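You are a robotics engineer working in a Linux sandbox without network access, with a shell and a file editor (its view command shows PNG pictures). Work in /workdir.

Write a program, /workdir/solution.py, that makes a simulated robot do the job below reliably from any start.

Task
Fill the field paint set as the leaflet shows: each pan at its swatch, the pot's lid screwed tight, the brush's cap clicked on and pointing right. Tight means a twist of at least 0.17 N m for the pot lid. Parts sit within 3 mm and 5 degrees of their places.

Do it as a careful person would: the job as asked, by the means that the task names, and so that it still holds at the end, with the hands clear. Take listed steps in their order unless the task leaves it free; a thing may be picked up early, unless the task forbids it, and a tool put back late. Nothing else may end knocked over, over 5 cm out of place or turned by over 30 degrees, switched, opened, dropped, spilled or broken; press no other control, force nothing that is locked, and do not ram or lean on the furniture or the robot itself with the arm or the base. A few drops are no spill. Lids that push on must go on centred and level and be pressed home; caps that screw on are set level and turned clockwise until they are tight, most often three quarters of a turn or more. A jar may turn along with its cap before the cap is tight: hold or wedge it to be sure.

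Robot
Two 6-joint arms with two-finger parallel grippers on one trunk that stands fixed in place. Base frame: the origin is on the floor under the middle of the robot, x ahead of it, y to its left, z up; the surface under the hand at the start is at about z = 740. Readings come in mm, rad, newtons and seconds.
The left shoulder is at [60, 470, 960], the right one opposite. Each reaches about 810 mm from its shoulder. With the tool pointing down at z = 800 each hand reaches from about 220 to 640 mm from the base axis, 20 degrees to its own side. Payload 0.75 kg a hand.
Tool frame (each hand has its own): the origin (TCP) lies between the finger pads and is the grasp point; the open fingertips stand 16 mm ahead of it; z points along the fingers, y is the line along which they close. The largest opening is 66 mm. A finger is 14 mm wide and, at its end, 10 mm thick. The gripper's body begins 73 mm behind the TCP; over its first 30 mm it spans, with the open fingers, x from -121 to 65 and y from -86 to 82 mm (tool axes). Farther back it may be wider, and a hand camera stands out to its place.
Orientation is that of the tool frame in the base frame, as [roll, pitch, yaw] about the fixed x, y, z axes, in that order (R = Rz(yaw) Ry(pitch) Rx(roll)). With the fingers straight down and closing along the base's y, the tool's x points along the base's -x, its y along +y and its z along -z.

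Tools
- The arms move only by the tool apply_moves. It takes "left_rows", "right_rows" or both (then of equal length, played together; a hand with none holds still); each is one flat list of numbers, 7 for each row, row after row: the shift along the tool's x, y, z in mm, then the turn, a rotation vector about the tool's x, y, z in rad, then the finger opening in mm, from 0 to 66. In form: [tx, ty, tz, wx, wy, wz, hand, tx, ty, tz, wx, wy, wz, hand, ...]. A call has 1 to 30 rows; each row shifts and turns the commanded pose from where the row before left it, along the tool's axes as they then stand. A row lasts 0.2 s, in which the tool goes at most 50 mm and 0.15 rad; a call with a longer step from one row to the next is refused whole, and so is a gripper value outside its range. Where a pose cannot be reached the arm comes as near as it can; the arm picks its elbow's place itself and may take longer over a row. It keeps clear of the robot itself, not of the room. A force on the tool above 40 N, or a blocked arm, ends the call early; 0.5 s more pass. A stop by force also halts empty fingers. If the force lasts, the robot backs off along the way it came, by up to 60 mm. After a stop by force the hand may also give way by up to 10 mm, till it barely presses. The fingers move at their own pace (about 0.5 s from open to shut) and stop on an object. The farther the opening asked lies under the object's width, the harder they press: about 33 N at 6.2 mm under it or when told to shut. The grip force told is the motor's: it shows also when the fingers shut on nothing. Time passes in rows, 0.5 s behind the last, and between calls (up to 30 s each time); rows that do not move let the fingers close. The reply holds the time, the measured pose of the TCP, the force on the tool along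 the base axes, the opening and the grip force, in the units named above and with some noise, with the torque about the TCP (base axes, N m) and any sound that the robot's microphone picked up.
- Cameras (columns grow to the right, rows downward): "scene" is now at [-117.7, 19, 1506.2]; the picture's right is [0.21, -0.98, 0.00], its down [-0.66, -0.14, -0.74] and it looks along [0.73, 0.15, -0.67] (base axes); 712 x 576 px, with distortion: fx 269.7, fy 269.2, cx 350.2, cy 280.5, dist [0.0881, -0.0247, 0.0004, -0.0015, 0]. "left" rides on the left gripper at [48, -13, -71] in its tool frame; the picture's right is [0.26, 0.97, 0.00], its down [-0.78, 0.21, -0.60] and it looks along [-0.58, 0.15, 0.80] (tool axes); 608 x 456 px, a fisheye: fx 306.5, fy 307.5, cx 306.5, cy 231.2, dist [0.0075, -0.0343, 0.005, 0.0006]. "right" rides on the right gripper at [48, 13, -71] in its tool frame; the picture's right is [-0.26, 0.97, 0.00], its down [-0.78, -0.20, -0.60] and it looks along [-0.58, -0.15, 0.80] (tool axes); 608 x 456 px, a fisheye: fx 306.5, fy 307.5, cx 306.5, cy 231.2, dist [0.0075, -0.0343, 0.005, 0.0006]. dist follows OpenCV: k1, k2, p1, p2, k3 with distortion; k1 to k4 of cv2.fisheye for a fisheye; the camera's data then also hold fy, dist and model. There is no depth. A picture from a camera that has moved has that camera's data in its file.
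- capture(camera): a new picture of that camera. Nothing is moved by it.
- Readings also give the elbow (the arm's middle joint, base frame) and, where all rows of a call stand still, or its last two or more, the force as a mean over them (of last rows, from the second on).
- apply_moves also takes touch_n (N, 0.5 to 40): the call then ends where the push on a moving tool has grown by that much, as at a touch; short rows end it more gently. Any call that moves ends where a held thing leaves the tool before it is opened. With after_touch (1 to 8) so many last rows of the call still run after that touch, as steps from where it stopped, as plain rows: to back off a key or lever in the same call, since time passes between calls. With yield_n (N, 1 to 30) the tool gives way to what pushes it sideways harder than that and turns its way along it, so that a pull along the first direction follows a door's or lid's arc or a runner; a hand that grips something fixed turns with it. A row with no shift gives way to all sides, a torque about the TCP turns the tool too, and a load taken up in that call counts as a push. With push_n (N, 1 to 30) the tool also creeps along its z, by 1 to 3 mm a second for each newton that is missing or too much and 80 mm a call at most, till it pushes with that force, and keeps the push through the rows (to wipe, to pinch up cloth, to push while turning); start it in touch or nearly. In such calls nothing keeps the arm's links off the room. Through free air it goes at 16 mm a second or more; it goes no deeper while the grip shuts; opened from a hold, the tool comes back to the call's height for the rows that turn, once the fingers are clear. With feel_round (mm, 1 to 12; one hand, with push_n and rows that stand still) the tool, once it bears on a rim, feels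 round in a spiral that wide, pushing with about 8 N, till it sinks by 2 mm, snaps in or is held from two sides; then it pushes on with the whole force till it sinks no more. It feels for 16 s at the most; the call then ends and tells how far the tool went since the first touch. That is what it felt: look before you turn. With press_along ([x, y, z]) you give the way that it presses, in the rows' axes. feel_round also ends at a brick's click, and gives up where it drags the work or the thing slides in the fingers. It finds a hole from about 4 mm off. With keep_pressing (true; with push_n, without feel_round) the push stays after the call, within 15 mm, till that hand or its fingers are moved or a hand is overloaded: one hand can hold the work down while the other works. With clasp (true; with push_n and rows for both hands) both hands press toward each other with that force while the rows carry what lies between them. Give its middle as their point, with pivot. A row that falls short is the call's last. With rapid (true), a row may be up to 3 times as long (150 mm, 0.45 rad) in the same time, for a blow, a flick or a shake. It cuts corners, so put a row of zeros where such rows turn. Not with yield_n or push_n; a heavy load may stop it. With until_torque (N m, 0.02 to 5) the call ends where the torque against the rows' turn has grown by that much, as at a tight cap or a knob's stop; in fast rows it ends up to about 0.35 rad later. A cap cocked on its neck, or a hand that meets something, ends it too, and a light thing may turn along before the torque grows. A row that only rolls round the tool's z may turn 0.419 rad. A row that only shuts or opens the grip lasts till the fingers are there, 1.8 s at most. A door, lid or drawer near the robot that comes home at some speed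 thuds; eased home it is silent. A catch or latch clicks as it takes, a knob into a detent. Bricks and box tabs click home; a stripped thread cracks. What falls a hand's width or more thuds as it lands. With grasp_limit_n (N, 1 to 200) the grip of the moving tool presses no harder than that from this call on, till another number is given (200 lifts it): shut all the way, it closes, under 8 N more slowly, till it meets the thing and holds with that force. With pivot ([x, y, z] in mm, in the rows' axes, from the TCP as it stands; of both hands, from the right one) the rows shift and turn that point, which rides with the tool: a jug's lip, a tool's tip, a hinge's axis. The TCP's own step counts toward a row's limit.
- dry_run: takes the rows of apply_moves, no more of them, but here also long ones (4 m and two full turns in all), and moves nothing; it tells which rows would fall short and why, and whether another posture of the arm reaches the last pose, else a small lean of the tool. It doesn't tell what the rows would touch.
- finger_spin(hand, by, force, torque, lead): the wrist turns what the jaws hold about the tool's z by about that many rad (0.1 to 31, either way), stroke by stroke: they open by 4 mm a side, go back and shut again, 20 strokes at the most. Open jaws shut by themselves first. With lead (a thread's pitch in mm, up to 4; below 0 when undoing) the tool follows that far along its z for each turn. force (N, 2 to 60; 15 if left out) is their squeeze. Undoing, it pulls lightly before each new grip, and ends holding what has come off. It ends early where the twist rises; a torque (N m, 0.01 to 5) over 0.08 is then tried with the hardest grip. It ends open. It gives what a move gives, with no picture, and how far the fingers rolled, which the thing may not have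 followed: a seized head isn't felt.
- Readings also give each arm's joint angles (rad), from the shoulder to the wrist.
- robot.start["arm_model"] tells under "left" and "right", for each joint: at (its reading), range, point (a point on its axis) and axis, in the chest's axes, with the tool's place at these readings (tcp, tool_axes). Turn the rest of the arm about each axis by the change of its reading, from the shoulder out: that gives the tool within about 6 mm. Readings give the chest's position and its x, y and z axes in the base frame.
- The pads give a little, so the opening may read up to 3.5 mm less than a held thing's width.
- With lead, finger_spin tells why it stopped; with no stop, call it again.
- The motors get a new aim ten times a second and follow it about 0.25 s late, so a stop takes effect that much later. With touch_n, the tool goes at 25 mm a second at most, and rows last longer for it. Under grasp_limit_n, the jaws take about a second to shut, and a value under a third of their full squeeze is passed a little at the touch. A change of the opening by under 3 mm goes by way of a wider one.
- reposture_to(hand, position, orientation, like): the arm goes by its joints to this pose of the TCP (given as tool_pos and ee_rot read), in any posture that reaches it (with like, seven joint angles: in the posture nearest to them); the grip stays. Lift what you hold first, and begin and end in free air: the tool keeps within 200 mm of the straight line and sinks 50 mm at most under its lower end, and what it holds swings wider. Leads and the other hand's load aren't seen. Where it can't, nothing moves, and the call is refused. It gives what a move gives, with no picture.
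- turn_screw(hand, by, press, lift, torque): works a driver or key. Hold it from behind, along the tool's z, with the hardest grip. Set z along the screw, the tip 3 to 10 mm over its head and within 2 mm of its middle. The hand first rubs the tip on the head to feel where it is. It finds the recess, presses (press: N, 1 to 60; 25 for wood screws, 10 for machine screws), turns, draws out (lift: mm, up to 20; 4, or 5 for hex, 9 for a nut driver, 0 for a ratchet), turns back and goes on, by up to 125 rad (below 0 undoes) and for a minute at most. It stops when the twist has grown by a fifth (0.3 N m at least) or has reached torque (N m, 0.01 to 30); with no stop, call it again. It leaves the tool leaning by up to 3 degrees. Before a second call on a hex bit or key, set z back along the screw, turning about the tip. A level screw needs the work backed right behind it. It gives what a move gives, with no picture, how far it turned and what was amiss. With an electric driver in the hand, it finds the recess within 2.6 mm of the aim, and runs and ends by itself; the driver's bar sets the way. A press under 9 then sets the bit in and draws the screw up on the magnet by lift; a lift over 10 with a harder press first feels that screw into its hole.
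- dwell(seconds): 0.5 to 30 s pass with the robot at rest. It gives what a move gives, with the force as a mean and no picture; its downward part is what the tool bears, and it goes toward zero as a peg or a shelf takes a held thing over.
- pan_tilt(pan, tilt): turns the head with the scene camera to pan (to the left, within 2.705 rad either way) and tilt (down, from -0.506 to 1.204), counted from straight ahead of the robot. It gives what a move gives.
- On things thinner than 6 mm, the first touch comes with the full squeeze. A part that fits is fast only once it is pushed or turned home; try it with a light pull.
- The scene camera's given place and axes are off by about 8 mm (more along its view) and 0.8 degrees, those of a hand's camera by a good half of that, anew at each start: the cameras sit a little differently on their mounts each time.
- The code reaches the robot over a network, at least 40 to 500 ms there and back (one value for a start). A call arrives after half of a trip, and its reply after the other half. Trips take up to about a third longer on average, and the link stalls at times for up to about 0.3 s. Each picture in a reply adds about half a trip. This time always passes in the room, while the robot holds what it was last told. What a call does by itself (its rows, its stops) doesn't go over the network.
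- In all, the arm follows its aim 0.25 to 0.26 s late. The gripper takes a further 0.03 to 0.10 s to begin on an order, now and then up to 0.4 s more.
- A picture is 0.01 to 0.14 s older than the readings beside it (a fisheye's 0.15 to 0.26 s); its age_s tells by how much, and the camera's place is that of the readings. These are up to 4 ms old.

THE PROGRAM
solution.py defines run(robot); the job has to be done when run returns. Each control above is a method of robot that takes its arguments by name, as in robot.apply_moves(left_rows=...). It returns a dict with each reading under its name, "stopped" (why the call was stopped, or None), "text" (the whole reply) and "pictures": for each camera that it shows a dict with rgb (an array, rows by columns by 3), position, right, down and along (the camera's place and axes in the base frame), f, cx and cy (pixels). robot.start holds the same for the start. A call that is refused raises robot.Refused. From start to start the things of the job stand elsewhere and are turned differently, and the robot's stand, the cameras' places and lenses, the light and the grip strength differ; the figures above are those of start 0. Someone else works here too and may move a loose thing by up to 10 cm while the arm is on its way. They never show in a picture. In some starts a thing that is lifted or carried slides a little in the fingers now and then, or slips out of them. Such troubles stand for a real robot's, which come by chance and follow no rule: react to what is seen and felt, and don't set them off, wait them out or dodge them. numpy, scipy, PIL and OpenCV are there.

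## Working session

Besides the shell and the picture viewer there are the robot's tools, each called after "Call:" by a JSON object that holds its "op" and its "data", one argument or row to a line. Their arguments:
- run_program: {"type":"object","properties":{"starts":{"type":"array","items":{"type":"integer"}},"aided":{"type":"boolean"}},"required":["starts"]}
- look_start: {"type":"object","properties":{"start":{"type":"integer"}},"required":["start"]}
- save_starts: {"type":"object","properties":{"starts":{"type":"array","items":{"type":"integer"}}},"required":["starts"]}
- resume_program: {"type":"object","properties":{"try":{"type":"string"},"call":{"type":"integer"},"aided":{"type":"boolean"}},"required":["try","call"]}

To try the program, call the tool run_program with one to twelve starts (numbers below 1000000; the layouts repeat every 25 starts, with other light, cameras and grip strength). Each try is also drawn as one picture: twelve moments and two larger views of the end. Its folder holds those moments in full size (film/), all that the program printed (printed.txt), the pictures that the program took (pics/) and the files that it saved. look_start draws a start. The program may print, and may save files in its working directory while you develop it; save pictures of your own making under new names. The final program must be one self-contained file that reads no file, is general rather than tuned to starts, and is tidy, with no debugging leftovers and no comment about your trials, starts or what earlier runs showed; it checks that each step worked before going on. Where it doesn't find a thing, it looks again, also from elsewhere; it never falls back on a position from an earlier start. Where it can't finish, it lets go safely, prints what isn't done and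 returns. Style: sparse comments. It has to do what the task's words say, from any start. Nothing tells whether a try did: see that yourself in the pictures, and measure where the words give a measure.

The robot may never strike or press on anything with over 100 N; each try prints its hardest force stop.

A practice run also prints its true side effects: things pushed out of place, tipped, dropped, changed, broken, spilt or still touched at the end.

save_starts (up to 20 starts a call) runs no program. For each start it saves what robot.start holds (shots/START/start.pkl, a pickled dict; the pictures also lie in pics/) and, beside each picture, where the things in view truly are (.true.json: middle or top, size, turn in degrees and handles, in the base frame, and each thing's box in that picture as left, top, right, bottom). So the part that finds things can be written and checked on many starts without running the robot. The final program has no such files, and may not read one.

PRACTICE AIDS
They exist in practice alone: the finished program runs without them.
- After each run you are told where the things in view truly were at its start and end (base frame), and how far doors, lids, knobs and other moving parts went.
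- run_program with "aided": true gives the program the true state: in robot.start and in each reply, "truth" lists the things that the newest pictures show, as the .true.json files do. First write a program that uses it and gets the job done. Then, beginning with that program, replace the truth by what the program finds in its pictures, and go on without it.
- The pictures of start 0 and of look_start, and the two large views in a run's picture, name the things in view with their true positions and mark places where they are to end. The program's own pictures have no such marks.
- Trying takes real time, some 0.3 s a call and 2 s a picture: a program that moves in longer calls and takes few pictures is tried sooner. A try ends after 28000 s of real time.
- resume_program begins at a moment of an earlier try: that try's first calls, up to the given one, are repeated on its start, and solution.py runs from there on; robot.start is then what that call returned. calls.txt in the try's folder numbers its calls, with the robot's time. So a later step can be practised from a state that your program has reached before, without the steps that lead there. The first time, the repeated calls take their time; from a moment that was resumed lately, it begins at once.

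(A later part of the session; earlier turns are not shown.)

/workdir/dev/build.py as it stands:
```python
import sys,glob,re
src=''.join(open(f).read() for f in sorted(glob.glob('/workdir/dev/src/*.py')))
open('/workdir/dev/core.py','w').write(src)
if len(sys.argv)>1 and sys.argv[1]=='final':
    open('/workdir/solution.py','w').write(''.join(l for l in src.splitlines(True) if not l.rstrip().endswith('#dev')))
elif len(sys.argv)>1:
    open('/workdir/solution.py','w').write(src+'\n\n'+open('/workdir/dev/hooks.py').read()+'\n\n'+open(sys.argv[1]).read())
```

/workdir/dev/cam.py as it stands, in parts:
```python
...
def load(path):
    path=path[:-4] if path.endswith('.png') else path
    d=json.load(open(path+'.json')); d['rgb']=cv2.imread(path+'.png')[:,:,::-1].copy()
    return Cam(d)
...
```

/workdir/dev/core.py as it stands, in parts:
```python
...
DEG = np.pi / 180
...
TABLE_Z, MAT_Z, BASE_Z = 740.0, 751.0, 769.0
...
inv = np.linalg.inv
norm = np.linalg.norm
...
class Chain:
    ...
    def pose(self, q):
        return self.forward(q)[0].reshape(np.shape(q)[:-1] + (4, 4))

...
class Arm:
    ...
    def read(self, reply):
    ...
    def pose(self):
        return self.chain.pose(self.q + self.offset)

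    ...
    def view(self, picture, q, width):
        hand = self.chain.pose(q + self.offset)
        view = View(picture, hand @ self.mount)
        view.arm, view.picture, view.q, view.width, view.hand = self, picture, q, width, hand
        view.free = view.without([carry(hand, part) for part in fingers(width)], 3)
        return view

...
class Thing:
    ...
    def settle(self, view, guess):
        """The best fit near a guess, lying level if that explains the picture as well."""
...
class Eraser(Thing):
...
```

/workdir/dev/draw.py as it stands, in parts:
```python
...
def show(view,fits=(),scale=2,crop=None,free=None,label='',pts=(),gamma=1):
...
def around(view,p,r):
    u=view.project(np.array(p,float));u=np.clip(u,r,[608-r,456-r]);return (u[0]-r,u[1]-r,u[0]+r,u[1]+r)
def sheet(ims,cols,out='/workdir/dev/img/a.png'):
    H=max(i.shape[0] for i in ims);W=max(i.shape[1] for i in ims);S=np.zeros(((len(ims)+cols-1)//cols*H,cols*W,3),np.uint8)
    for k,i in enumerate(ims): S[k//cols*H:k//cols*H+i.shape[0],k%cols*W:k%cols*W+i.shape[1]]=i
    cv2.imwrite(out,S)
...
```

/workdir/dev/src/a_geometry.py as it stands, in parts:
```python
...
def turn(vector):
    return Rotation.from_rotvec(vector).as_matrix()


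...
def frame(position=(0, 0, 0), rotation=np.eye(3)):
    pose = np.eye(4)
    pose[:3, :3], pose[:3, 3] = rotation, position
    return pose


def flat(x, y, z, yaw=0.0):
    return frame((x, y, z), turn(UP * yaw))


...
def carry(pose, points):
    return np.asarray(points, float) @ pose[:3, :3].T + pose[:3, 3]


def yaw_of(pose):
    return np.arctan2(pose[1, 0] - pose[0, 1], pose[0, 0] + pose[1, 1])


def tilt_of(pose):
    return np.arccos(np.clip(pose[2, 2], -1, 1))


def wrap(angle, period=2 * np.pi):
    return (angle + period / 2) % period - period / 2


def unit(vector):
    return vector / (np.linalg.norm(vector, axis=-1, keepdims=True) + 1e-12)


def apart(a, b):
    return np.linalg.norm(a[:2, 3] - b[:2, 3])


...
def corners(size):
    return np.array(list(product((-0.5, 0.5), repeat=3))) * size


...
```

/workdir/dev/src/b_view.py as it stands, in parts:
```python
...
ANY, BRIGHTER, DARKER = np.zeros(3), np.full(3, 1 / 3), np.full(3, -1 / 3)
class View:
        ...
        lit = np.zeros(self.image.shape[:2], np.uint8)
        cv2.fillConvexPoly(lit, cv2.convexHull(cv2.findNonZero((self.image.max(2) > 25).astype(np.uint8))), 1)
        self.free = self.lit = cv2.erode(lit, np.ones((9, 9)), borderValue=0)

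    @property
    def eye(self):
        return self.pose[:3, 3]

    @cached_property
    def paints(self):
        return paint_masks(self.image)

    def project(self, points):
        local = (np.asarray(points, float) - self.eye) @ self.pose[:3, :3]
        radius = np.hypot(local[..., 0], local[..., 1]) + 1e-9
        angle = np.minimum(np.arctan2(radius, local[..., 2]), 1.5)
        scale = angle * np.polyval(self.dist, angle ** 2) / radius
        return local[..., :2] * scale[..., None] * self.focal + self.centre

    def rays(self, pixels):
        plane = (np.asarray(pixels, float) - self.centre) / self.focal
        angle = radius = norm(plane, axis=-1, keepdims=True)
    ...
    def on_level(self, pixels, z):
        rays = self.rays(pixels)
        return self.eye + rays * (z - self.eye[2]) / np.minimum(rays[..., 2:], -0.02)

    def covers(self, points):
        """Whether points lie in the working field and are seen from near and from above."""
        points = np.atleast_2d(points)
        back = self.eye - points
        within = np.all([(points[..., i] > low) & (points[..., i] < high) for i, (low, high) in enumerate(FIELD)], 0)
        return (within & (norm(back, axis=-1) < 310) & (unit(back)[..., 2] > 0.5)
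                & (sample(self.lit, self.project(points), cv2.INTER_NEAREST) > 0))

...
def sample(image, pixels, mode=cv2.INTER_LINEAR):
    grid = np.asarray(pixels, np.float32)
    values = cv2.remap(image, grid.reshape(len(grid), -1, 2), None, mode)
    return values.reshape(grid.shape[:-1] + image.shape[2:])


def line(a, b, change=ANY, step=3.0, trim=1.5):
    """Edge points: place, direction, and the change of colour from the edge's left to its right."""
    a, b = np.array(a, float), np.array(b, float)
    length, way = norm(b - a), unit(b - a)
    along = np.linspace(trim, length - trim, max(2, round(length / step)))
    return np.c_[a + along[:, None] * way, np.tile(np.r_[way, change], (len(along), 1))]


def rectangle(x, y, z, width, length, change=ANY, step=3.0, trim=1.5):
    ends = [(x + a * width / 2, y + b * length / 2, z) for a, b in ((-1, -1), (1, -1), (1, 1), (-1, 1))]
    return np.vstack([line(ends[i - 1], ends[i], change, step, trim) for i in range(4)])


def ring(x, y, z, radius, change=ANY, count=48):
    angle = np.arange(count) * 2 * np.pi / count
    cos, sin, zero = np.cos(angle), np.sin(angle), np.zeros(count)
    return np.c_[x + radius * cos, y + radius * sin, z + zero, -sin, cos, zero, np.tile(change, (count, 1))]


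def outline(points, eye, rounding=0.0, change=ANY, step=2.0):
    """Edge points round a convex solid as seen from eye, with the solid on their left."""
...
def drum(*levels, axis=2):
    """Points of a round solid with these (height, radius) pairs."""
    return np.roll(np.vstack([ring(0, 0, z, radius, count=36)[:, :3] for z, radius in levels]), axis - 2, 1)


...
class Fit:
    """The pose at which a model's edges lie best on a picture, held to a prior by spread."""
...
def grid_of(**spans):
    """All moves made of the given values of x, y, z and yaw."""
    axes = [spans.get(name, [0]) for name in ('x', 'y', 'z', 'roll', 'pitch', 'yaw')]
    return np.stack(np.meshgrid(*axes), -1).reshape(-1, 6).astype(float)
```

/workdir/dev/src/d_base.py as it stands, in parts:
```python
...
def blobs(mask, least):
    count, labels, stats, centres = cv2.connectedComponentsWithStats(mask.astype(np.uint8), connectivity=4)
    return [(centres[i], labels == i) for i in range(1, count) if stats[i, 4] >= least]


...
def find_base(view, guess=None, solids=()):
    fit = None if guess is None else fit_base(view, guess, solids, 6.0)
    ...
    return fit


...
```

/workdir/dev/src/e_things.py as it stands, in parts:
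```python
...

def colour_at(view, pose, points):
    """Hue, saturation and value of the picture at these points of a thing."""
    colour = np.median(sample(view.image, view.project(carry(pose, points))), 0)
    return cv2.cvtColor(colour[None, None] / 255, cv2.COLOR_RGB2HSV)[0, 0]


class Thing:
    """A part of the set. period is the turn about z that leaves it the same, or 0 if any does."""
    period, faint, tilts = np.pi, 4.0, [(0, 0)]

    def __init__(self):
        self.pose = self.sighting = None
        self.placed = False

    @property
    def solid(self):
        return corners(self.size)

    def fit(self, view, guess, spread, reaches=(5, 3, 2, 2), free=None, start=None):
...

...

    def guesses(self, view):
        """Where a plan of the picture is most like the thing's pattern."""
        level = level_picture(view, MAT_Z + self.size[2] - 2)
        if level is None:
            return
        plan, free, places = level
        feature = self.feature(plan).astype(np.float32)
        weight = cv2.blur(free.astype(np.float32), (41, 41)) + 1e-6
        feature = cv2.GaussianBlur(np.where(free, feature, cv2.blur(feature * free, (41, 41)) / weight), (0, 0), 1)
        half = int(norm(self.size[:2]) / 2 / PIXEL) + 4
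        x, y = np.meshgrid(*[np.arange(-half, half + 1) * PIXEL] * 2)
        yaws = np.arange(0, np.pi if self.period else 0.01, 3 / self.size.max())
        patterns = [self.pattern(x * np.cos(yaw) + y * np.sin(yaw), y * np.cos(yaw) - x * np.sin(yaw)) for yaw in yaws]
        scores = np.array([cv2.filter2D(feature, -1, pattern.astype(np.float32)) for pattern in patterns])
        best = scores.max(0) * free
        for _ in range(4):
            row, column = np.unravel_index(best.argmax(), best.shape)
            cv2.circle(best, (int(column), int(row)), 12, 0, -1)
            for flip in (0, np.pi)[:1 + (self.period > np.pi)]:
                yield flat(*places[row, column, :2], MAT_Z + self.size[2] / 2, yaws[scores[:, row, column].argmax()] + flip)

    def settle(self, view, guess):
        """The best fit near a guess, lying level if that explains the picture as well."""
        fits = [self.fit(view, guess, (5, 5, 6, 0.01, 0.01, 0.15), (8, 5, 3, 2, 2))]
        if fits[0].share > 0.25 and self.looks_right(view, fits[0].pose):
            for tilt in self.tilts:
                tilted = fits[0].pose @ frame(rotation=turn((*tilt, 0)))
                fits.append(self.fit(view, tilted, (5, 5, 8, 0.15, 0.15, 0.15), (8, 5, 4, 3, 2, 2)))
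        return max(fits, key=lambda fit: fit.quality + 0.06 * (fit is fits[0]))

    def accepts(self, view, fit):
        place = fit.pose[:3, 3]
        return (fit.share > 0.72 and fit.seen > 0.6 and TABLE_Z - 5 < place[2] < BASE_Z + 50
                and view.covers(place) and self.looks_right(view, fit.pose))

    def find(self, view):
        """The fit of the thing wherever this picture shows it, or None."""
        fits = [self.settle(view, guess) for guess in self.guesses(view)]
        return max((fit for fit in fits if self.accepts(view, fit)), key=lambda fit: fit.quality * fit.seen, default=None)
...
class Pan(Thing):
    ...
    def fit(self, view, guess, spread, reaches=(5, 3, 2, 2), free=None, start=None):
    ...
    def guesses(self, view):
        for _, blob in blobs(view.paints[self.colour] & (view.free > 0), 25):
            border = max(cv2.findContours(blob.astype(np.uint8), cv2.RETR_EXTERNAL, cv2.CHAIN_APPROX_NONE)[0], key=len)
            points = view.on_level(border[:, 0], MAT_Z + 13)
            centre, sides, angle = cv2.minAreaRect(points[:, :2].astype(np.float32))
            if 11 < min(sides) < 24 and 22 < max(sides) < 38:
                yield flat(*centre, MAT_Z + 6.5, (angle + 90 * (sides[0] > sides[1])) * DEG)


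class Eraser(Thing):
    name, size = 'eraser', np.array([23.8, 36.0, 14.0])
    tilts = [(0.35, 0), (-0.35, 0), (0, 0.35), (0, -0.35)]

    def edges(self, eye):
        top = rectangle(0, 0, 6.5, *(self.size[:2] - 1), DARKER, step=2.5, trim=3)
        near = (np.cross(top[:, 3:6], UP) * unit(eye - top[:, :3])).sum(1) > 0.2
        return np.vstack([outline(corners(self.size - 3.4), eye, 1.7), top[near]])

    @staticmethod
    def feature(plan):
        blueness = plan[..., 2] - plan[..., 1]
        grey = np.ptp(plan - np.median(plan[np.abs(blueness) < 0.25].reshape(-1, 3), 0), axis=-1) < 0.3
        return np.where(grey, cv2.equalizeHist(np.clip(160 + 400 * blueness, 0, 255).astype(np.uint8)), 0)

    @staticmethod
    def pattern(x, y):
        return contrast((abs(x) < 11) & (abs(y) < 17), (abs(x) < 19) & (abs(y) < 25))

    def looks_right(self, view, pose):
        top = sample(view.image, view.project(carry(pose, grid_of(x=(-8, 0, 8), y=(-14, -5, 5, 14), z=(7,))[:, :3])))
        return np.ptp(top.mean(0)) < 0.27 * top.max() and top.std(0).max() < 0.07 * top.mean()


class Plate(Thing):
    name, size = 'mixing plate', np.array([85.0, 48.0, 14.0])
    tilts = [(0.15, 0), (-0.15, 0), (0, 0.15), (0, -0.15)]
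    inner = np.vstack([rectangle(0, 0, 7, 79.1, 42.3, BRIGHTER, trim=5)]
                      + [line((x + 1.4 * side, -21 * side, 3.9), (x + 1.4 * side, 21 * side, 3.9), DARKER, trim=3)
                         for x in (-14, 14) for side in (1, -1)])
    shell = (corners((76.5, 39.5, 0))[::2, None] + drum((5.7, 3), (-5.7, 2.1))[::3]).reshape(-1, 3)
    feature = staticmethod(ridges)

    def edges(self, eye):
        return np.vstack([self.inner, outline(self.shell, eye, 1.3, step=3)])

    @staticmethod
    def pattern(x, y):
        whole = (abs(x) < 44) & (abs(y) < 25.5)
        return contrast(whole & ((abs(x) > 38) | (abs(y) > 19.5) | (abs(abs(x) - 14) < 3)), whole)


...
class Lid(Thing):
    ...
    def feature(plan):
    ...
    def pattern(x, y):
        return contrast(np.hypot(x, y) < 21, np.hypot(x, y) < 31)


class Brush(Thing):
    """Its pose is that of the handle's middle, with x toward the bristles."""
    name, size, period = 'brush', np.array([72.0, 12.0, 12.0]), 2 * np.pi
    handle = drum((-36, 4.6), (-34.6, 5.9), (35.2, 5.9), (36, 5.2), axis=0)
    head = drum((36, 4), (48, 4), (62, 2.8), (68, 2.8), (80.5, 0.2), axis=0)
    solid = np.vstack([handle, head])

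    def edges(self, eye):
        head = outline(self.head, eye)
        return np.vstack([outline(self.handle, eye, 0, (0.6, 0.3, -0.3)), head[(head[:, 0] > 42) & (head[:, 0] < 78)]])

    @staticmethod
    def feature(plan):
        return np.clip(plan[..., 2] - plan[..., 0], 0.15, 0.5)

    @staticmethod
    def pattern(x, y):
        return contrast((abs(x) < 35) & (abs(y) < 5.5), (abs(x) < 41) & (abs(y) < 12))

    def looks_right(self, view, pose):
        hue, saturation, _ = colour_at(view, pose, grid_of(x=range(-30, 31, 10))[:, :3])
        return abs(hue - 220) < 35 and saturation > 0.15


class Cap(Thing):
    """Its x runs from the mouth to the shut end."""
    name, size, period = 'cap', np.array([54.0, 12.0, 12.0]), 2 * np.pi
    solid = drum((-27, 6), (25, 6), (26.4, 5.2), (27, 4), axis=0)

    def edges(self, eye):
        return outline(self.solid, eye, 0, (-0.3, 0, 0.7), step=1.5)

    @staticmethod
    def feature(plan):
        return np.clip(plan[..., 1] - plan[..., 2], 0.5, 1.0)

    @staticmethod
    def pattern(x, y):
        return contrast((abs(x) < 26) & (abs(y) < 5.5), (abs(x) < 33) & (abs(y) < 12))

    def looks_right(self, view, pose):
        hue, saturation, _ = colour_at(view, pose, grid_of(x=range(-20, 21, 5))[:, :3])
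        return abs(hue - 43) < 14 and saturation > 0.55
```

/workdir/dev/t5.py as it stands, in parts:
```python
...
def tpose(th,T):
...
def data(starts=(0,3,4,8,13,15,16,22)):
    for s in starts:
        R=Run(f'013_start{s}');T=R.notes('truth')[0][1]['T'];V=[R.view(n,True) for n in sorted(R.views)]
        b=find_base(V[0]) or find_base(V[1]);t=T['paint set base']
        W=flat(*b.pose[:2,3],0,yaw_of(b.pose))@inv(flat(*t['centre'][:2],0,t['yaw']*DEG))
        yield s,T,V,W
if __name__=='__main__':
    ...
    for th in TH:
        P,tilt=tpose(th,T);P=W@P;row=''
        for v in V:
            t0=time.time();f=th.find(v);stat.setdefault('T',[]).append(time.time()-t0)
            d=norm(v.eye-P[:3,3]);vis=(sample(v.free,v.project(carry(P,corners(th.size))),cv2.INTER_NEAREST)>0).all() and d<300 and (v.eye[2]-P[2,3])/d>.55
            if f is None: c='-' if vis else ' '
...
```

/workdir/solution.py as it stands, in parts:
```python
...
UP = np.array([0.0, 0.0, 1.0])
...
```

View /workdir/dev/img/a.png

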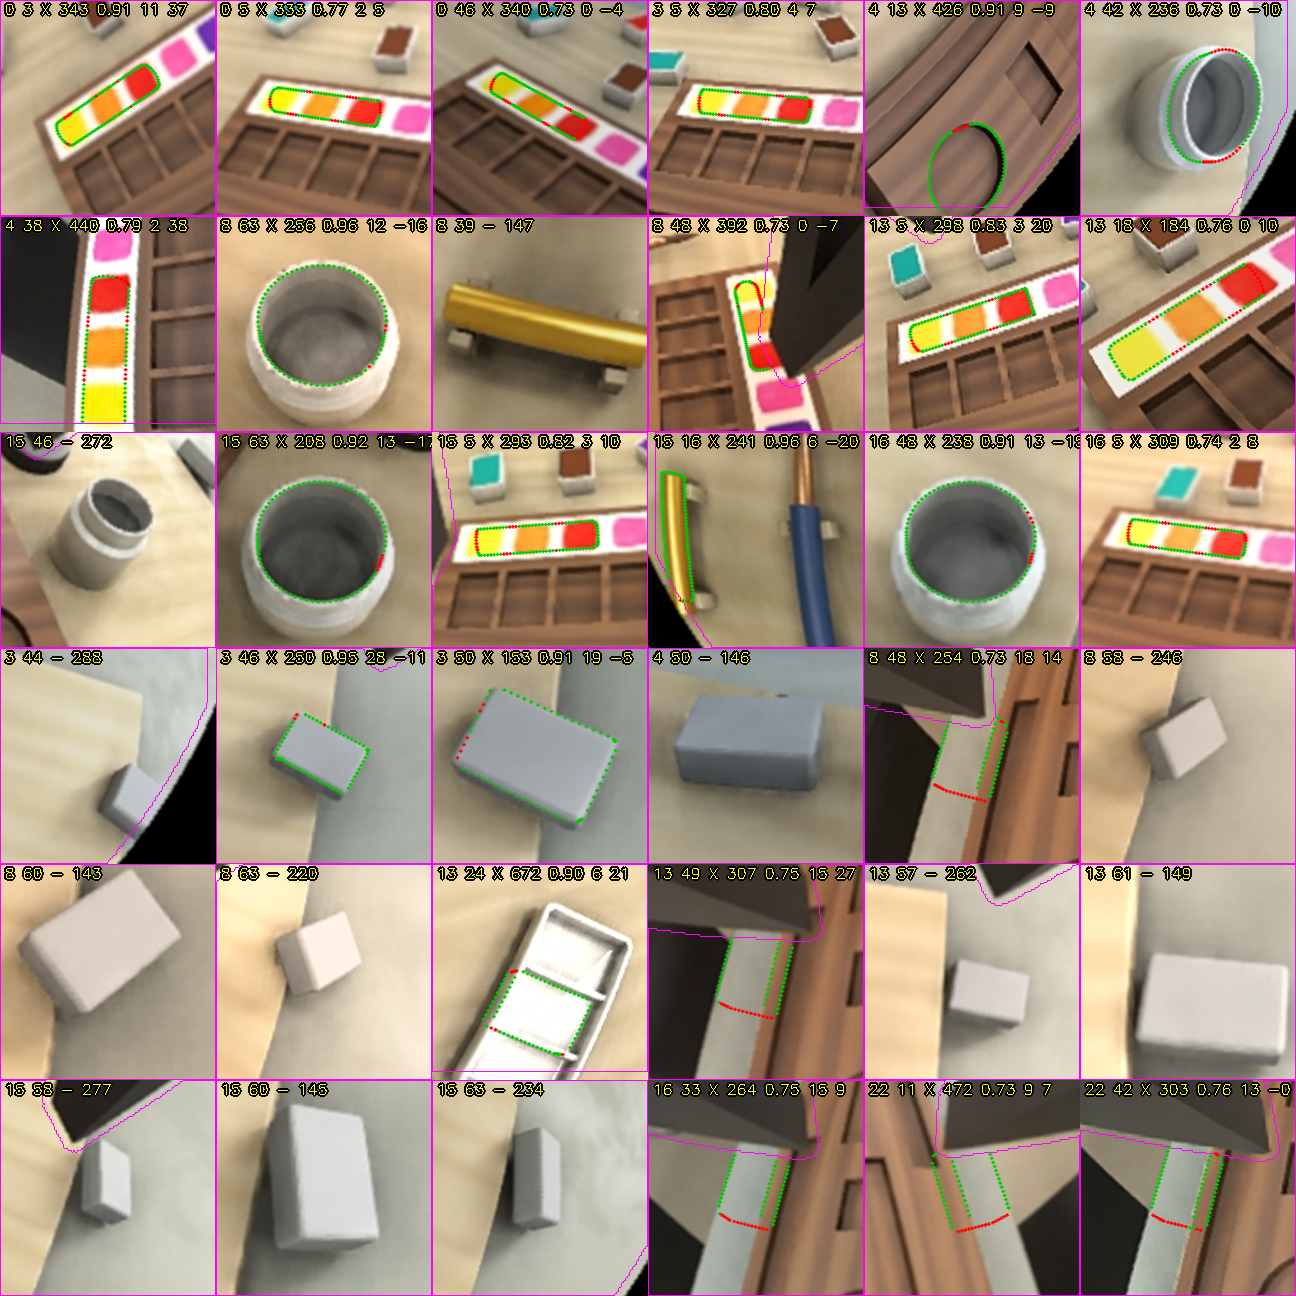

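```bash
cd /workdir/dev; python - <<'E'
s=open('src/e_things.py').read()
a=s.index("def colour_at");b=s.index("class Thing")
s=s[:a]+'''def colours_at(view, pose, **spans):
    """Hue, saturation and value of the picture on a grid of a thing's points."""
    colours = sample(view.image, view.project(carry(pose, grid_of(**spans)[:, :3])))
    return cv2.cvtColor(colours[None] / 255, cv2.COLOR_RGB2HSV)[0].T


def oblongs(view, mask, size):
    """Level poses for the mask's blobs that are about as large as the top of a box."""
    for _, blob in blobs(mask & (view.free > 0), 25):
        border = max(cv2.findContours(blob.astype(np.uint8), cv2.RETR_EXTERNAL, cv2.CHAIN_APPROX_NONE)[0], key=len)
        points = view.on_level(border[:, 0], MAT_Z + size[2])[:, :2].astype(np.float32)
        centre, sides, angle = cv2.minAreaRect(points)
        shares = np.sort(sides) / size[:2]
        if 0.6 < shares.min() and shares.max() < 1.27 and cv2.contourArea(points) > 0.65 * np.prod(sides):
            yield flat(*centre, MAT_Z + size[2] / 2, (angle + 90 * (sides[0] > sides[1])) * DEG)


'''+s[b:]
a=s.index("        for _, blob in blobs(view.paints");b=s.index("class Eraser")
s=s[:a]+"        return oblongs(view, view.paints[self.colour], self.size)\n\n\n"+s[b:]
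a=s.index("    @staticmethod\n    def feature(plan):\n        blueness");b=s.index("class Plate")
s=s[:a]+'''    def guesses(self, view):
        """Grey patches that are smooth within an edge."""
        smooth = np.log(cv2.GaussianBlur(view.image, (0, 0), 1.0) + 8)
        slope = norm([cv2.Sobel(smooth, -1, *order, scale=1 / 8) for order in ((1, 0), (0, 1))], axis=(0, 3))
        grey, found = np.ptp(smooth, axis=-1) < 0.4, []
        for limit in (0.012, 0.018, 0.027, 0.04, 0.06):
            for guess in oblongs(view, grey & (slope < limit), self.size):
                if view.covers(guess[:3, 3]) and all(apart(guess, other) > 3 for other in found):
                    found.append(guess)
        return found

    def looks_right(self, view, pose):
        _, saturation, value = colours_at(view, pose, x=(-7, 0, 7), y=(-13, -5, 5, 13), z=[7])
        return np.median(saturation) < 0.3 and value.std() < 0.07 * value.mean()


'''+s[b:]
s=s.replace('''        hue, saturation, _ = colour_at(view, pose, grid_of(x=range(-30, 31, 10))[:, :3])
        return abs(hue - 220) < 35 and saturation > 0.15''','''        hue, saturation, _ = colours_at(view, pose, x=range(-30, 31, 5))
        return np.mean((abs(hue - 220) < 35) & (saturation > 0.15)) > 0.8''')
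s=s.replace('''        hue, saturation, _ = colour_at(view, pose, grid_of(x=range(-20, 21, 5))[:, :3])
        return abs(hue - 43) < 14 and saturation > 0.55''','''        hue, saturation, _ = colours_at(view, pose, x=range(-21, 22, 3))
        return np.mean((abs(hue - 45) < 15) & (saturation > 0.45)) > 0.8''')
s=s.replace('''np.hypot(x, y) < 31)
''','''np.hypot(x, y) < 31)

    def looks_right(self, view, pose):
        _, saturation, value = colours_at(view, pose, x=(-11, 0, 11), y=(-11, 0, 11), z=[6])
        return np.median(saturation) < 0.4 and value.max() < 0.55 * view.brightness and value.std() < 0.03
''')
s=s.replace("fit.quality + 0.06 * (fit is fits[0])","fit.quality + 0.12 * (fit is fits[0])").replace("fit.share > 0.72 and fit.seen > 0.6","fit.share > 0.72 and fit.share * fit.seen > 0.62")
open('src/e_things.py','w').write(s)
s=open('src/b_view.py').read()
s=s.replace('''    @cached_property
''','''    @cached_property
    def brightness(self):
        return np.percentile(self.image.max(2)[self.free > 0], 80) / 255

    @cached_property
''')
open('src/b_view.py','w').write(s)
s=open('src/d_base.py').read()
s=s.replace('''    return [(centres[i], labels == i) for i in range(1, count) if stats[i, 4] >= least]''','''    return ((centres[i], labels == i) for i in range(1, count) if stats[i, 4] >= least)''')
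open('src/d_base.py','w').write(s)
s=open('t5.py').read()
s=s.replace('''        b=find_base(V[0]) or find_base(V[1]);t=T['paint set base']
        W=flat(*b.pose[:2,3],0,yaw_of(b.pose))@inv(flat(*t['centre'][:2],0,t['yaw']*DEG))
''','''        t=T['paint set base'];W={}
        for v in V:
            if v.arm.side not in W and (b:=find_base(v)): W[v.arm.side]=flat(*b.pose[:2,3],0,yaw_of(b.pose))@inv(flat(*t['centre'][:2],0,t['yaw']*DEG))
''').replace("P,tilt=tpose(th,T);P=W@P;row=''","P0,tilt=tpose(th,T);row=''").replace("            t0=time.time();","            P=W[v.arm.side]@P0;t0=time.time();").replace("and d<300 and","and v.covers(P[:3,3])[0] and d<280 and")
open('t5.py','w').write(s)
E
python build.py; python t5.py Pot,Lid,Cap,Brush 'X-' b 1 > /tmp/a.txt & python t5.py Eraser 'X-ytz' c 1; wait; sort -k2,2 -s /tmp/a.txt
python -c "
import cv2,numpy as np
I=[cv2.imread(f'/workdir/dev/img/{n}.png') for n in 'bc']
cv2.imwrite('/workdir/dev/img/a.png',np.vstack(I))"
```

```text
 0 eraser       |             o  o  o o| 0
 3 eraser       |                 o t  | 0
 4 eraser       |     oX         o  o  | 0
 8 eraser       | X    X           -o- | 23
13 eraser       |      X          o -  | 0
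15 eraser       |                   -- | 29
16 eraser       |        XXX       ooo | 25
22 eraser       |        X X      o t  | 0
{'T': np.float64(0.3505068895491687), ' ': 146, 'o': 14, 't': 2, 'X': 9, '-': 5}
 0 brush        | z  z  z zo           | 0
 3 brush        | z  o    oo z         | 0
 4 brush        |zz  o    oo           | 0
 8 brush        | z       oz z         | 0
13 brush        |zX      ooo z         | 0
15 brush        |zz  z z  zo z         | 0
16 brush        | z  z    zo z         | 0
22 brush        |zz       oo z         | 0
 0 cap          |       y  z           | 0
 3 cap          |       z  z           | 0
 4 cap          |z        zy           | 0
 8 cap          | y        -           | 0
13 cap          |       y  o           | 0
15 cap          |zy  y  y  z           | 0
16 cap          |    X  -z y           | 0
22 cap          |       y  y           | 0
 0 lid          |                 o  oo| 0
 3 lid          |           o   o  o oo| 0
 4 lid          |              o  oo oo| 0
 8 lid          |               - ooo o| 0
13 lid          |                 oo oo| 0
15 lid          |              oo oo oo| 0
16 lid          |                 oo oo| 0
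22 lid          |               - oo  o| 0
{'T': np.float64(0.5032377605411139), ' ': 580, 'o': 73, 'y': 10, 'z': 34, '-': 5, 'X': 2}
 0 pot          |                    o | 0
 3 pot          |            o     o o | 0
 4 pot          |           o   o  o o | 0
 8 pot          |            o     o o | 0
13 pot          |           o      o o | 0
15 pot          |           o-  o  o o | 0
16 pot          |                  o o | 0
22 pot          |            o     o o | 0
```

View /workdir/dev/img/a.png

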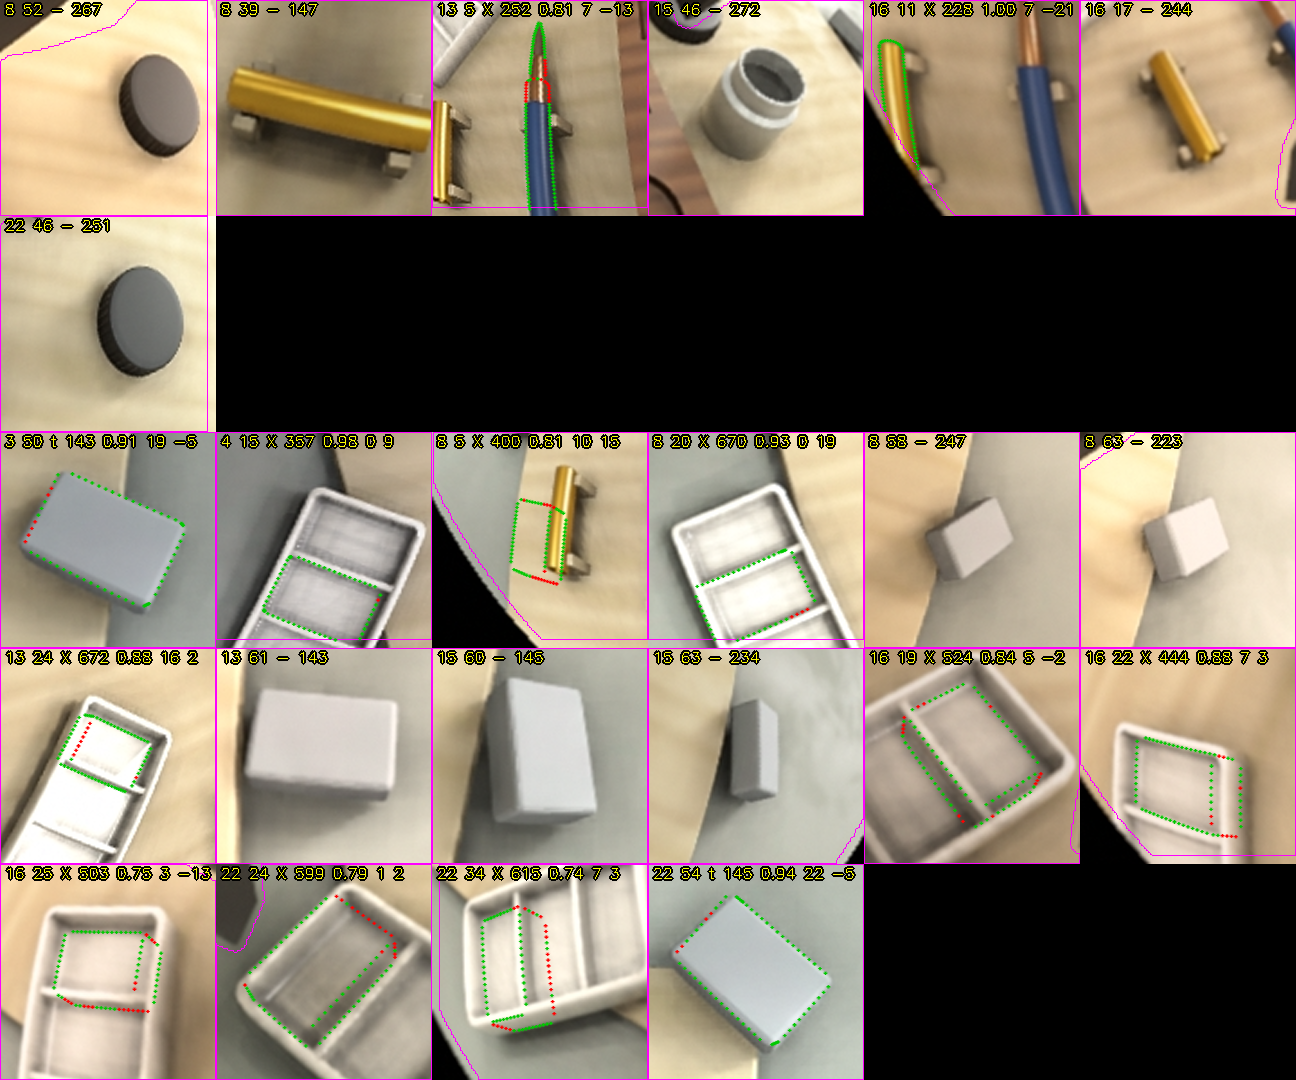

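```bash
cd /workdir/dev; cat > t6.py <<'E'
from t5 import *
th=Eraser();ims=[]
for s,T,V,W in data((3,8,13,15,22)):
    for v in V:
        if (s,v.call) in ((3,50),(8,58),(8,63),(13,61),(15,60),(22,54)):
            P=W['right']@tpose(th,T)[0];G=[g for g in th.guesses(v) if apart(g,P)<30]
            print(s,v.call,[(inv(P)@g)[:2,3] for g in G])
            for g in G[:1]:
                f0=th.fit(v,g,(5,5,6,.01,.01,.15),(8,5,3,2,2));f=th.settle(v,g)
                for k in(f0,f):
                    print('  ',round(k.share,2),round(k.quality,2),round(k.seen,2),(k.pose[2,3]-P[2,3]).round(),round(tilt_of(k.pose)/DEG),th.looks_right(v,k.pose),v.covers(k.pose[:3,3]))
                    ims.append(show(v,[k],scale=1.8,crop=around(v,P[:3,3],60),label=f'{s} {v.call}'))
sheet(ims,6)
E
python t6.py
```

```text
3 50 [array([1.97, 1.84])]
   0.73 0.67 1.0 -5.0 1 True [ True]
   0.91 0.88 1.0 -5.0 19 True [ True]
8 58 [array([-2.26, -0.06])]
   0.52 0.47 1.0 -7.0 0 False [ True]
   0.52 0.47 1.0 -7.0 0 False [ True]
8 63 [array([-3.01,  0.96])]
   0.64 0.51 1.0 -10.0 0 False [ True]
   0.64 0.51 1.0 -10.0 0 False [ True]
13 61 [array([1.41, 0.4 ])]
   0.72 0.63 1.0 1.0 0 True [ True]
   0.72 0.63 1.0 1.0 0 True [ True]
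15 60 [array([-2.78,  1.88])]
   0.4 0.38 1.0 -4.0 0 False [ True]
   0.4 0.38 1.0 -4.0 0 False [ True]
22 54 [array([ 0.95, -0.32])]
   0.76 0.69 1.0 -7.0 0 True [ True]
   0.94 0.89 1.0 -5.0 22 True [ True]
```

```bash
cd /workdir/dev; cat > t7.py <<'E'
from t5 import *
from scipy.optimize import minimize
th=Eraser();S=[]
def model(p,bottom=True):
    def e(eye):
        top=rectangle(0,0,p[3],p[0]-p[4],p[1]-p[4],DARKER,step=2.,trim=2.5)
        near=(np.cross(top[:,3:6],UP)*unit(eye-top[:,:3])).sum(1)>0.08
        o=outline(corners(np.array([p[0],p[1],14])-2*p[2]),eye,p[2])
        return np.vstack([o[o[:,2]>(-9 if bottom else 0)],top[near]])
    return e
p0=np.array([23.8,36,1.7,5.8,.3])
for s,T,V,W in data((0,3,4,13,22)):
    for v in V:
        P=W[v.arm.side]@tpose(th,T)[0]
        if not v.covers(P[:3,3])[0]: continue
        for g in [g for g in th.guesses(v) if apart(g,P)<10][:1]:
            g=flat(*g[:2,3],P[2,3],yaw_of(g));f=Fit(v,model(p0,False),g,(5,5,.7,.005,.005,.1),(8,5,3,2,2));S.append((v,g,f.pose))
def cost(p):
    return -np.mean([Fit(v,model(p),g,(5,5,.7,.005,.005,.1),(3,2),start=P).quality for v,g,P in S])
r=minimize(cost,p0,method='Nelder-Mead',options=dict(maxfev=160,initial_simplex=np.vstack([p0,p0+np.eye(len(p0))*.7])));print(len(S),r.x,cost(p0),r.fun)
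ims=[]
for v,g,P in S:
    f=Fit(v,model(r.x),g,(5,5,.7,.005,.005,.1),(3,2,2),start=P);print(round(f.share,2),(f.pose[2,3]-g[2,3]).round(1),end=' | ')
    d=norm(v.eye-P[:3,3])
    if d<160: ims.append(show(v,[f],scale=3,crop=around(v,f.pose[:3,3],50)))
sheet(ims[:4],4)
E
python t7.py
```

```text
15 [24.05 35.71  1.98  6.14  0.12] -0.7794556785399193 -0.7903801360535618
0.7 0.0 | 0.81 -0.1 | 0.93 -0.2 | 0.84 -0.7 | 0.99 -0.3 | 0.91 0.2 | 0.89 -0.2 | 0.92 -0.5 | 0.97 -0.0 | 0.98 -0.2 | 0.9 0.9 | 0.78 -0.0 | 0.91 0.9 | 0.97 -0.1 | 0.8 -0.0 | 
```

```bash
cd /workdir/dev; python - <<'E'
s=open('src/e_things.py').read()
a=s.index("    def settle(self");b=s.index("    def accepts")
s=s[:a]+'''    def settle(self, view, guess):
        """The best fit near a guess: level on one of the surfaces, or else aslant."""
        top = np.array([0, 0, self.size[2] / 2 * self.flat_top])
        pixel = view.project(carry(guess, top))

        def resting(floor, tilt=(0, 0)):
            rotation = guess[:3, :3] @ turn((*tilt, 0))
            return frame(view.on_level(pixel, floor + self.size[2] / 2 + top[2]) - rotation @ top, rotation)

        fits = [self.fit(view, resting(floor), (5, 5, 1.2, 0.008, 0.008, 0.15), (7, 5, 3, 2, 2)) for floor in self.floors]
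        level = max(fits, key=lambda fit: fit.quality)
        if not 0.25 < level.quality < 0.85:
            return level
        fits = [self.fit(view, resting(MAT_Z - 3, tilt), (5, 5, 4, 0.1, 0.1, 0.15), (8, 5, 4, 3, 2, 2)) for tilt in self.tilts]
        return max([level] + fits, key=lambda fit: fit.quality + 0.12 * (fit is level))

'''+s[b:]
s=s.replace("    period, faint, tilts = np.pi, 4.0, [(0, 0)]\n","    period, faint, flat_top = np.pi, 4.0, True\n    floors, tilts = (MAT_Z, TABLE_Z, BASE_Z - 5, BASE_Z), [(0, 0)]\n")
s=s.replace('''        top = rectangle(0, 0, 6.5, *(self.size[:2] - 1), DARKER, step=2.5, trim=3)
        near = (np.cross(top[:, 3:6], UP) * unit(eye - top[:, :3])).sum(1) > 0.2
        return np.vstack([outline(corners(self.size - 3.4), eye, 1.7), top[near]])''','''        top = rectangle(0, 0, 6.1, *(self.size[:2] - 0.2), DARKER, step=2, trim=2.5)
        near = (np.cross(top[:, 3:6], UP) * unit(eye - top[:, :3])).sum(1) > 0.08
        return np.vstack([outline(corners(self.size - 4), eye, 2), top[near]])''').replace("[23.8, 36.0, 14.0]","[24.0, 35.8, 14.0]").replace("0.35","0.42")
s=s.replace("return np.median(saturation) < 0.3 and value.std() < 0.07 * value.mean()","return np.median(saturation) < 0.33 and value.std() < 0.07 * value.mean()")
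s=s.replace('''class Brush(Thing):
    """Its pose is that of the handle's middle, with x toward the bristles."""
    name, size, period = 'brush', np.array([72.0, 12.0, 12.0]), 2 * np.pi''','''class Rod(Thing):
    period, flat_top = 2 * np.pi, False
    floors = (MAT_Z + 8, MAT_Z, TABLE_Z, BASE_Z - 6, BASE_Z)


class Brush(Rod):
    """Its pose is that of the handle's middle, with x toward the bristles."""
    name, size = 'brush', np.array([72.0, 12.0, 12.0])''').replace("class Cap(Thing):","class Cap(Rod):").replace("name, size, period = 'cap', np.array([54.0, 12.0, 12.0]), 2 * np.pi","name, size = 'cap', np.array([54.0, 12.0, 12.0])")
open('src/e_things.py','w').write(s)
E
python build.py; cat > t8.py <<'E'
from t5 import *
from scipy.optimize import minimize
def bm(p):
    handle=drum((-p[0],p[1]-p[2]),(-p[0]+p[2],p[1]),(p[0]-.6,p[1]),(p[0],p[1]-.6),axis=0);hd=drum((36,p[3]),(48,p[3]),(62,p[4]),(68,p[4]),(p[5],p[6]),axis=0)
    def e(eye):
        head=outline(hd,eye);return np.vstack([outline(handle,eye,0,(0.6,0.3,-0.3)),head[(head[:,0]>42)&(head[:,0]<p[5]-2)]])
    return e
def cm(p): return lambda eye: outline(drum((-p[0],p[1]),(p[0]-p[2],p[1]),(p[0]-.3*p[2],p[1]-.3*p[2]),(p[0],p[1]-p[2]),axis=0),eye,0,(-0.3,0,0.7),step=1.5)
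th,model,p0={'b':(Brush(),bm,np.array([36,5.9,1.3,4,2.8,80.5,.2])),'c':(Cap(),cm,np.array([27,6,2.]))}[sys.argv[1]];S=[];ims=[]
for s,T,V,W in data():
    for v in V:
        P=W[v.arm.side]@tpose(th,T)[0]
        if not v.covers(P[:3,3])[0] or norm(v.eye-P[:3,3])>260: continue
        for g in [g for g in th.guesses(v) if apart(g,P)<15 and abs(wrap(yaw_of(g)-yaw_of(P)))<.3][:1]:
            g=flat(*g[:2,3],765,yaw_of(g));f=Fit(v,model(p0),g,(5,5,.7,.005,.005,.1),(8,5,3,2,2))
            if f.seen>.9: S.append((v,g,f.pose))
            e=unit(carry(inv(f.pose),v.eye)-(-27,0,0))[0],unit(carry(inv(f.pose),v.eye)-(27,0,0))[0]
            if e[0]<-.15 or e[1]>.15: k=int(e[1]>.15);ims.append(show(v,[],scale=4,crop=around(v,carry(f.pose,(54*k-27,0,0)),18),label=f'{s} {e[k]:.2f}'))
def cost(p): return -np.mean([Fit(v,model(p),g,(5,5,.7,.005,.005,.1),(3,2),start=P).quality for v,g,P in S])
r=minimize(cost,p0,method='Nelder-Mead',options=dict(maxfev=120,initial_simplex=np.vstack([p0,p0+np.eye(len(p0))*.4])));print(len(S),r.x,cost(p0),r.fun)
print([round(float(Fit(v,model(r.x),g,(5,5,.7,.005,.005,.1),(3,2,2),start=P).share),2) for v,g,P in S])
if sys.argv[1]=='c': sheet(ims[:16],8)
E
python t8.py b > /tmp/a.txt & python t8.py c; wait; cat /tmp/a.txt
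```

```text
14 [27.2  5.6  2.2] -0.5879786112331071 -0.7889163711578701
[0.98, 0.95, 1.0, 0.81, 0.97, 0.95, 0.99, 0.97, 0.61, 0.99, 0.59, 0.93, 0.83, 0.99]
22 [35.11  5.62  1.69  3.98  2.73 81.01  0.8 ] -0.6799147698246368 -0.82810652544828
[0.92, 0.9, 0.88, 0.93, 0.87, 0.92, 0.91, 0.88, 0.94, 0.93, 0.91, 0.91, 0.86, 0.93, 0.93, 0.9, 0.96, 0.93, 0.98, 0.93, 0.9, 0.95]
```

View /workdir/dev/img/a.png

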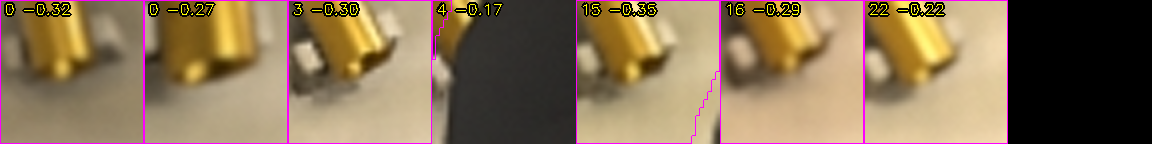

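```bash
cd /workdir; ls start0/pics pics | head -30; cat start0/pics/000_right.json | head -c 900; python - <<'E'
import json
d=json.load(open('/workdir/shots/1/pics/000_scene.true.json'));print({k:(v if k!='things' else len(v)) for k,v in d.items()})
E
```

```text
pics:

start0/pics:
000_left.json
000_left.png
000_right.json
000_right.png
000_scene.json
000_scene.png
{"position": [296.8, -63.8, 1059.9], "right": [0.2563, 0.9666, -0.0109], "down": [0.7814, -0.2005, 0.5909], "along": [0.5689, -0.16, -0.8067], "f": 306.5, "cx": 306.5, "cy": 231.2, "fy": 307.5, "dist": [0.0075, -0.0343, 0.005, 0.0006], "model": "fisheye", "age_s": 0.171}{'time_s': 0.0, 'things': 16}
```

View /workdir/start0/pics/000_right.png

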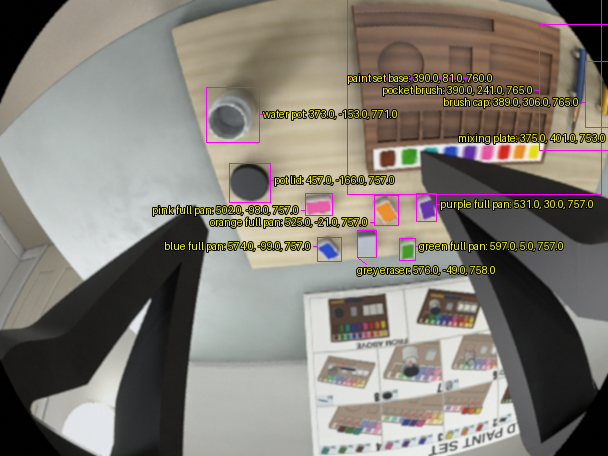

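```bash
cd /workdir; python - <<'E'
import json,glob
L=[]
for f in glob.glob('runs/*/pics/*.json'):
    if 'true' in f: continue
    d=json.load(open(f))
    if 'position' in d and d['position'][0]>480 and 'scene' not in f: L.append((d['position'][0],f,d['position'],d['along']))
for l in sorted(L)[::-1][:8]: print(l[1:])
E
ls dev/img
```

```text
('runs/005_start0/pics/007_left.json', [611.3, 208.5, 1017.0], [0.9351, -0.095, -0.3414])
('runs/005_start0/pics/005_left.json', [609.7, 209.2, 1023.8], [0.9373, -0.0948, -0.3353])
('runs/005_start0/pics/012_left.json', [568.0, 313.0, 934.8], [0.9267, -0.0931, -0.3641])
('runs/005_start0/pics/025_right.json', [565.9, -134.5, 1031.7], [0.9401, 0.0956, -0.327])
('runs/005_start0/pics/023_right.json', [565.6, -134.6, 1032.1], [0.9399, 0.0968, -0.3275])
('runs/005_start0/pics/009_left.json', [563.2, 205.3, 925.9], [0.9272, -0.0884, -0.364])
('runs/013_start22/pics/067_right.json', [561.5, -301.1, 892.3], [0.602, 0.0137, -0.7983])
('runs/005_start0/pics/014_left.json', [530.5, 314.2, 875.4], [0.9294, -0.0926, -0.3574])
a.png
b.png
c.png
eraser.png
lid.png
plate.png
pot.png
sc0.png
sc1.png
sc4.png
sc8.png
```

```bash
cd /workdir; python - <<'E'
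import cv2,numpy as np
I=[cv2.imread(f'runs/005_start0/pics/{n}.png')[::-1,::-1] for n in('009_left','012_left','025_right')]
cv2.imwrite('dev/img/a.png',cv2.resize(np.hstack(I),None,fx=.7,fy=.7,interpolation=cv2.INTER_AREA))
E
```

```text
(no output)
```

View /workdir/dev/img/a.png

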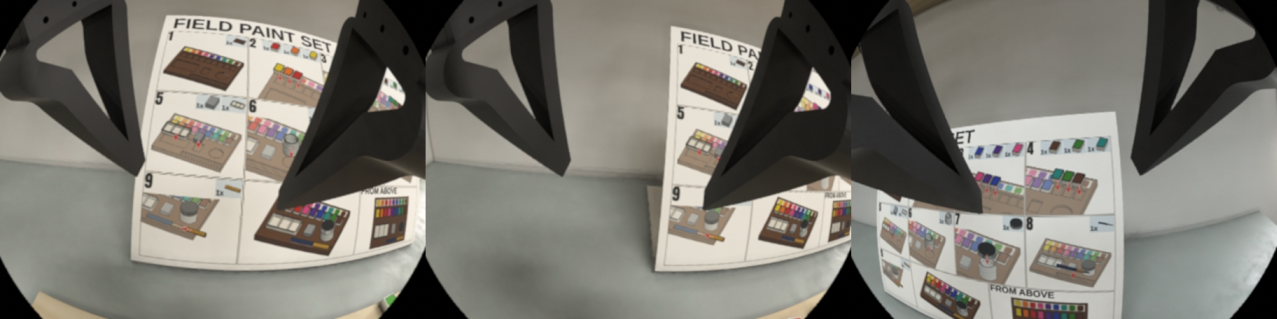

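```bash
cd /workdir/dev; python - <<'E'
s=open('src/e_things.py').read()
s=s.replace('''        _, saturation, value = colours_at(view, pose, x=(-7, 0, 7), y=(-13, -5, 5, 13), z=[7])
        return np.median(saturation) < 0.33 and value.std() < 0.07 * value.mean()''','''        _, saturation, value = colours_at(view, pose, x=(-7, 0, 7), y=(-13, -5, 5, 13), z=[7])
        colours = [np.log(sample(view.image, view.project(carry(pose, ring(0, 0, 7, radius)[:, :3]))) + 8) for radius in (7, 30)]
        blueness = [np.median(colour[:, 2] - colour[:, 1]) for colour in colours]
        return np.median(saturation) < 0.33 and value.std() < 0.07 * value.mean() and blueness[0] > blueness[1] + 0.025''')
s=s.replace("np.array([72.0, 12.0, 12.0])","np.array([70.3, 11.4, 11.4])").replace("drum((-36, 4.6), (-34.6, 5.9), (35.2, 5.9), (36, 5.2), axis=0)","drum((-35.1, 3.9), (-33.4, 5.62), (34.5, 5.62), (35.1, 5), axis=0)").replace("(62, 2.8), (68, 2.8), (80.5, 0.2)","(62, 2.75), (68, 2.75), (81, 0.8)")
s=s.replace("np.array([54.0, 12.0, 12.0])","np.array([54.4, 11.4, 11.4])").replace("drum((-27, 6), (25, 6), (26.4, 5.2), (27, 4), axis=0)","drum((-27.2, 5.6), (25, 5.6), (26.5, 4.9), (27.2, 3.4), axis=0)")
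s=s.replace("floors = (MAT_Z + 8, MAT_Z, TABLE_Z, BASE_Z - 6, BASE_Z)","floors = (MAT_Z + 8.3, MAT_Z, TABLE_Z, BASE_Z - 6, BASE_Z)")
open('src/e_things.py','w').write(s)
E
python build.py; python t5.py Pan,Brush,Cap 'X-' b > /tmp/a.txt &  python t5.py Eraser 'X-ytz' c 1; python t5.py Brush,Cap,Plate 'X-' b; wait; cat /tmp/a.txt
cat > v6.py <<'E'
from t5 import *
ims=[]
for s,T,V,W in data((0,4,8,22)):
    X,Y=np.meshgrid(np.arange(820,180,-2.),np.arange(500,-500,-2.),indexing='ij');P=np.stack([X,Y,0*X+745],-1)
    best=np.zeros(X.shape);im=np.zeros(X.shape+(3,),np.uint8)
    for v in V:
        u=v.project(P);w=sample(v.free,u,cv2.INTER_NEAREST)*(v.eye[2]-745)**2/norm(P-v.eye,axis=-1)**3
        c=sample(v.image,u);im[w>best]=c[w>best][:,::-1];best=np.maximum(w,best)
    for x in (600,700,800): cv2.line(im,(0,(820-x)//2),(30,(820-x)//2),(0,0,255),1);cv2.line(im,(470,(820-x)//2),(500,(820-x)//2),(0,0,255),1)
    ims.append(im)
sheet(ims,2)
E
python v6.py
```

```text
 0 eraser       |             o  o  o o| 0
 3 eraser       |                 o o  | 0
 4 eraser       |     o          o  o  | 0
 8 eraser       |                  -oo | 23
13 eraser       |      X          o o  | 0
15 eraser       |                   o- | 29
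16 eraser       |      XXX         ooo | 25
22 eraser       |                 o o  | 0
{'T': np.float64(0.5222156874158166), ' ': 151, 'o': 19, '-': 2, 'X': 4}
Still running in the background as job /tmp/bash_jobs.1000/604fa624c42e (pid 3329).
```

```bash
ps aux | grep t5 | head -3; cat /tmp/bash_jobs.1000/604fa624c42e/stdout | tail -3; cat /tmp/a.txt
```

```text
agent     3591  0.0  0.0   4320  2680 ?        S    09:19   0:00 grep t5
{'T': np.float64(0.5222156874158166), ' ': 151, 'o': 19, '-': 2, 'X': 4}
{'T': np.float64(1.6237807508670923), ' ': 433, 'o': 79, 'y': 7, 'z': 3, 't': 3, '-': 3}
{'T': np.float64(0.10153439595843806), ' ': 1014, 'z': 195, 'X': 306, 't': 1, 'o': 68}
{'T': np.float64(0.10153439595843806), ' ': 1014, 'z': 195, 'X': 306, 't': 1, 'o': 68}
```

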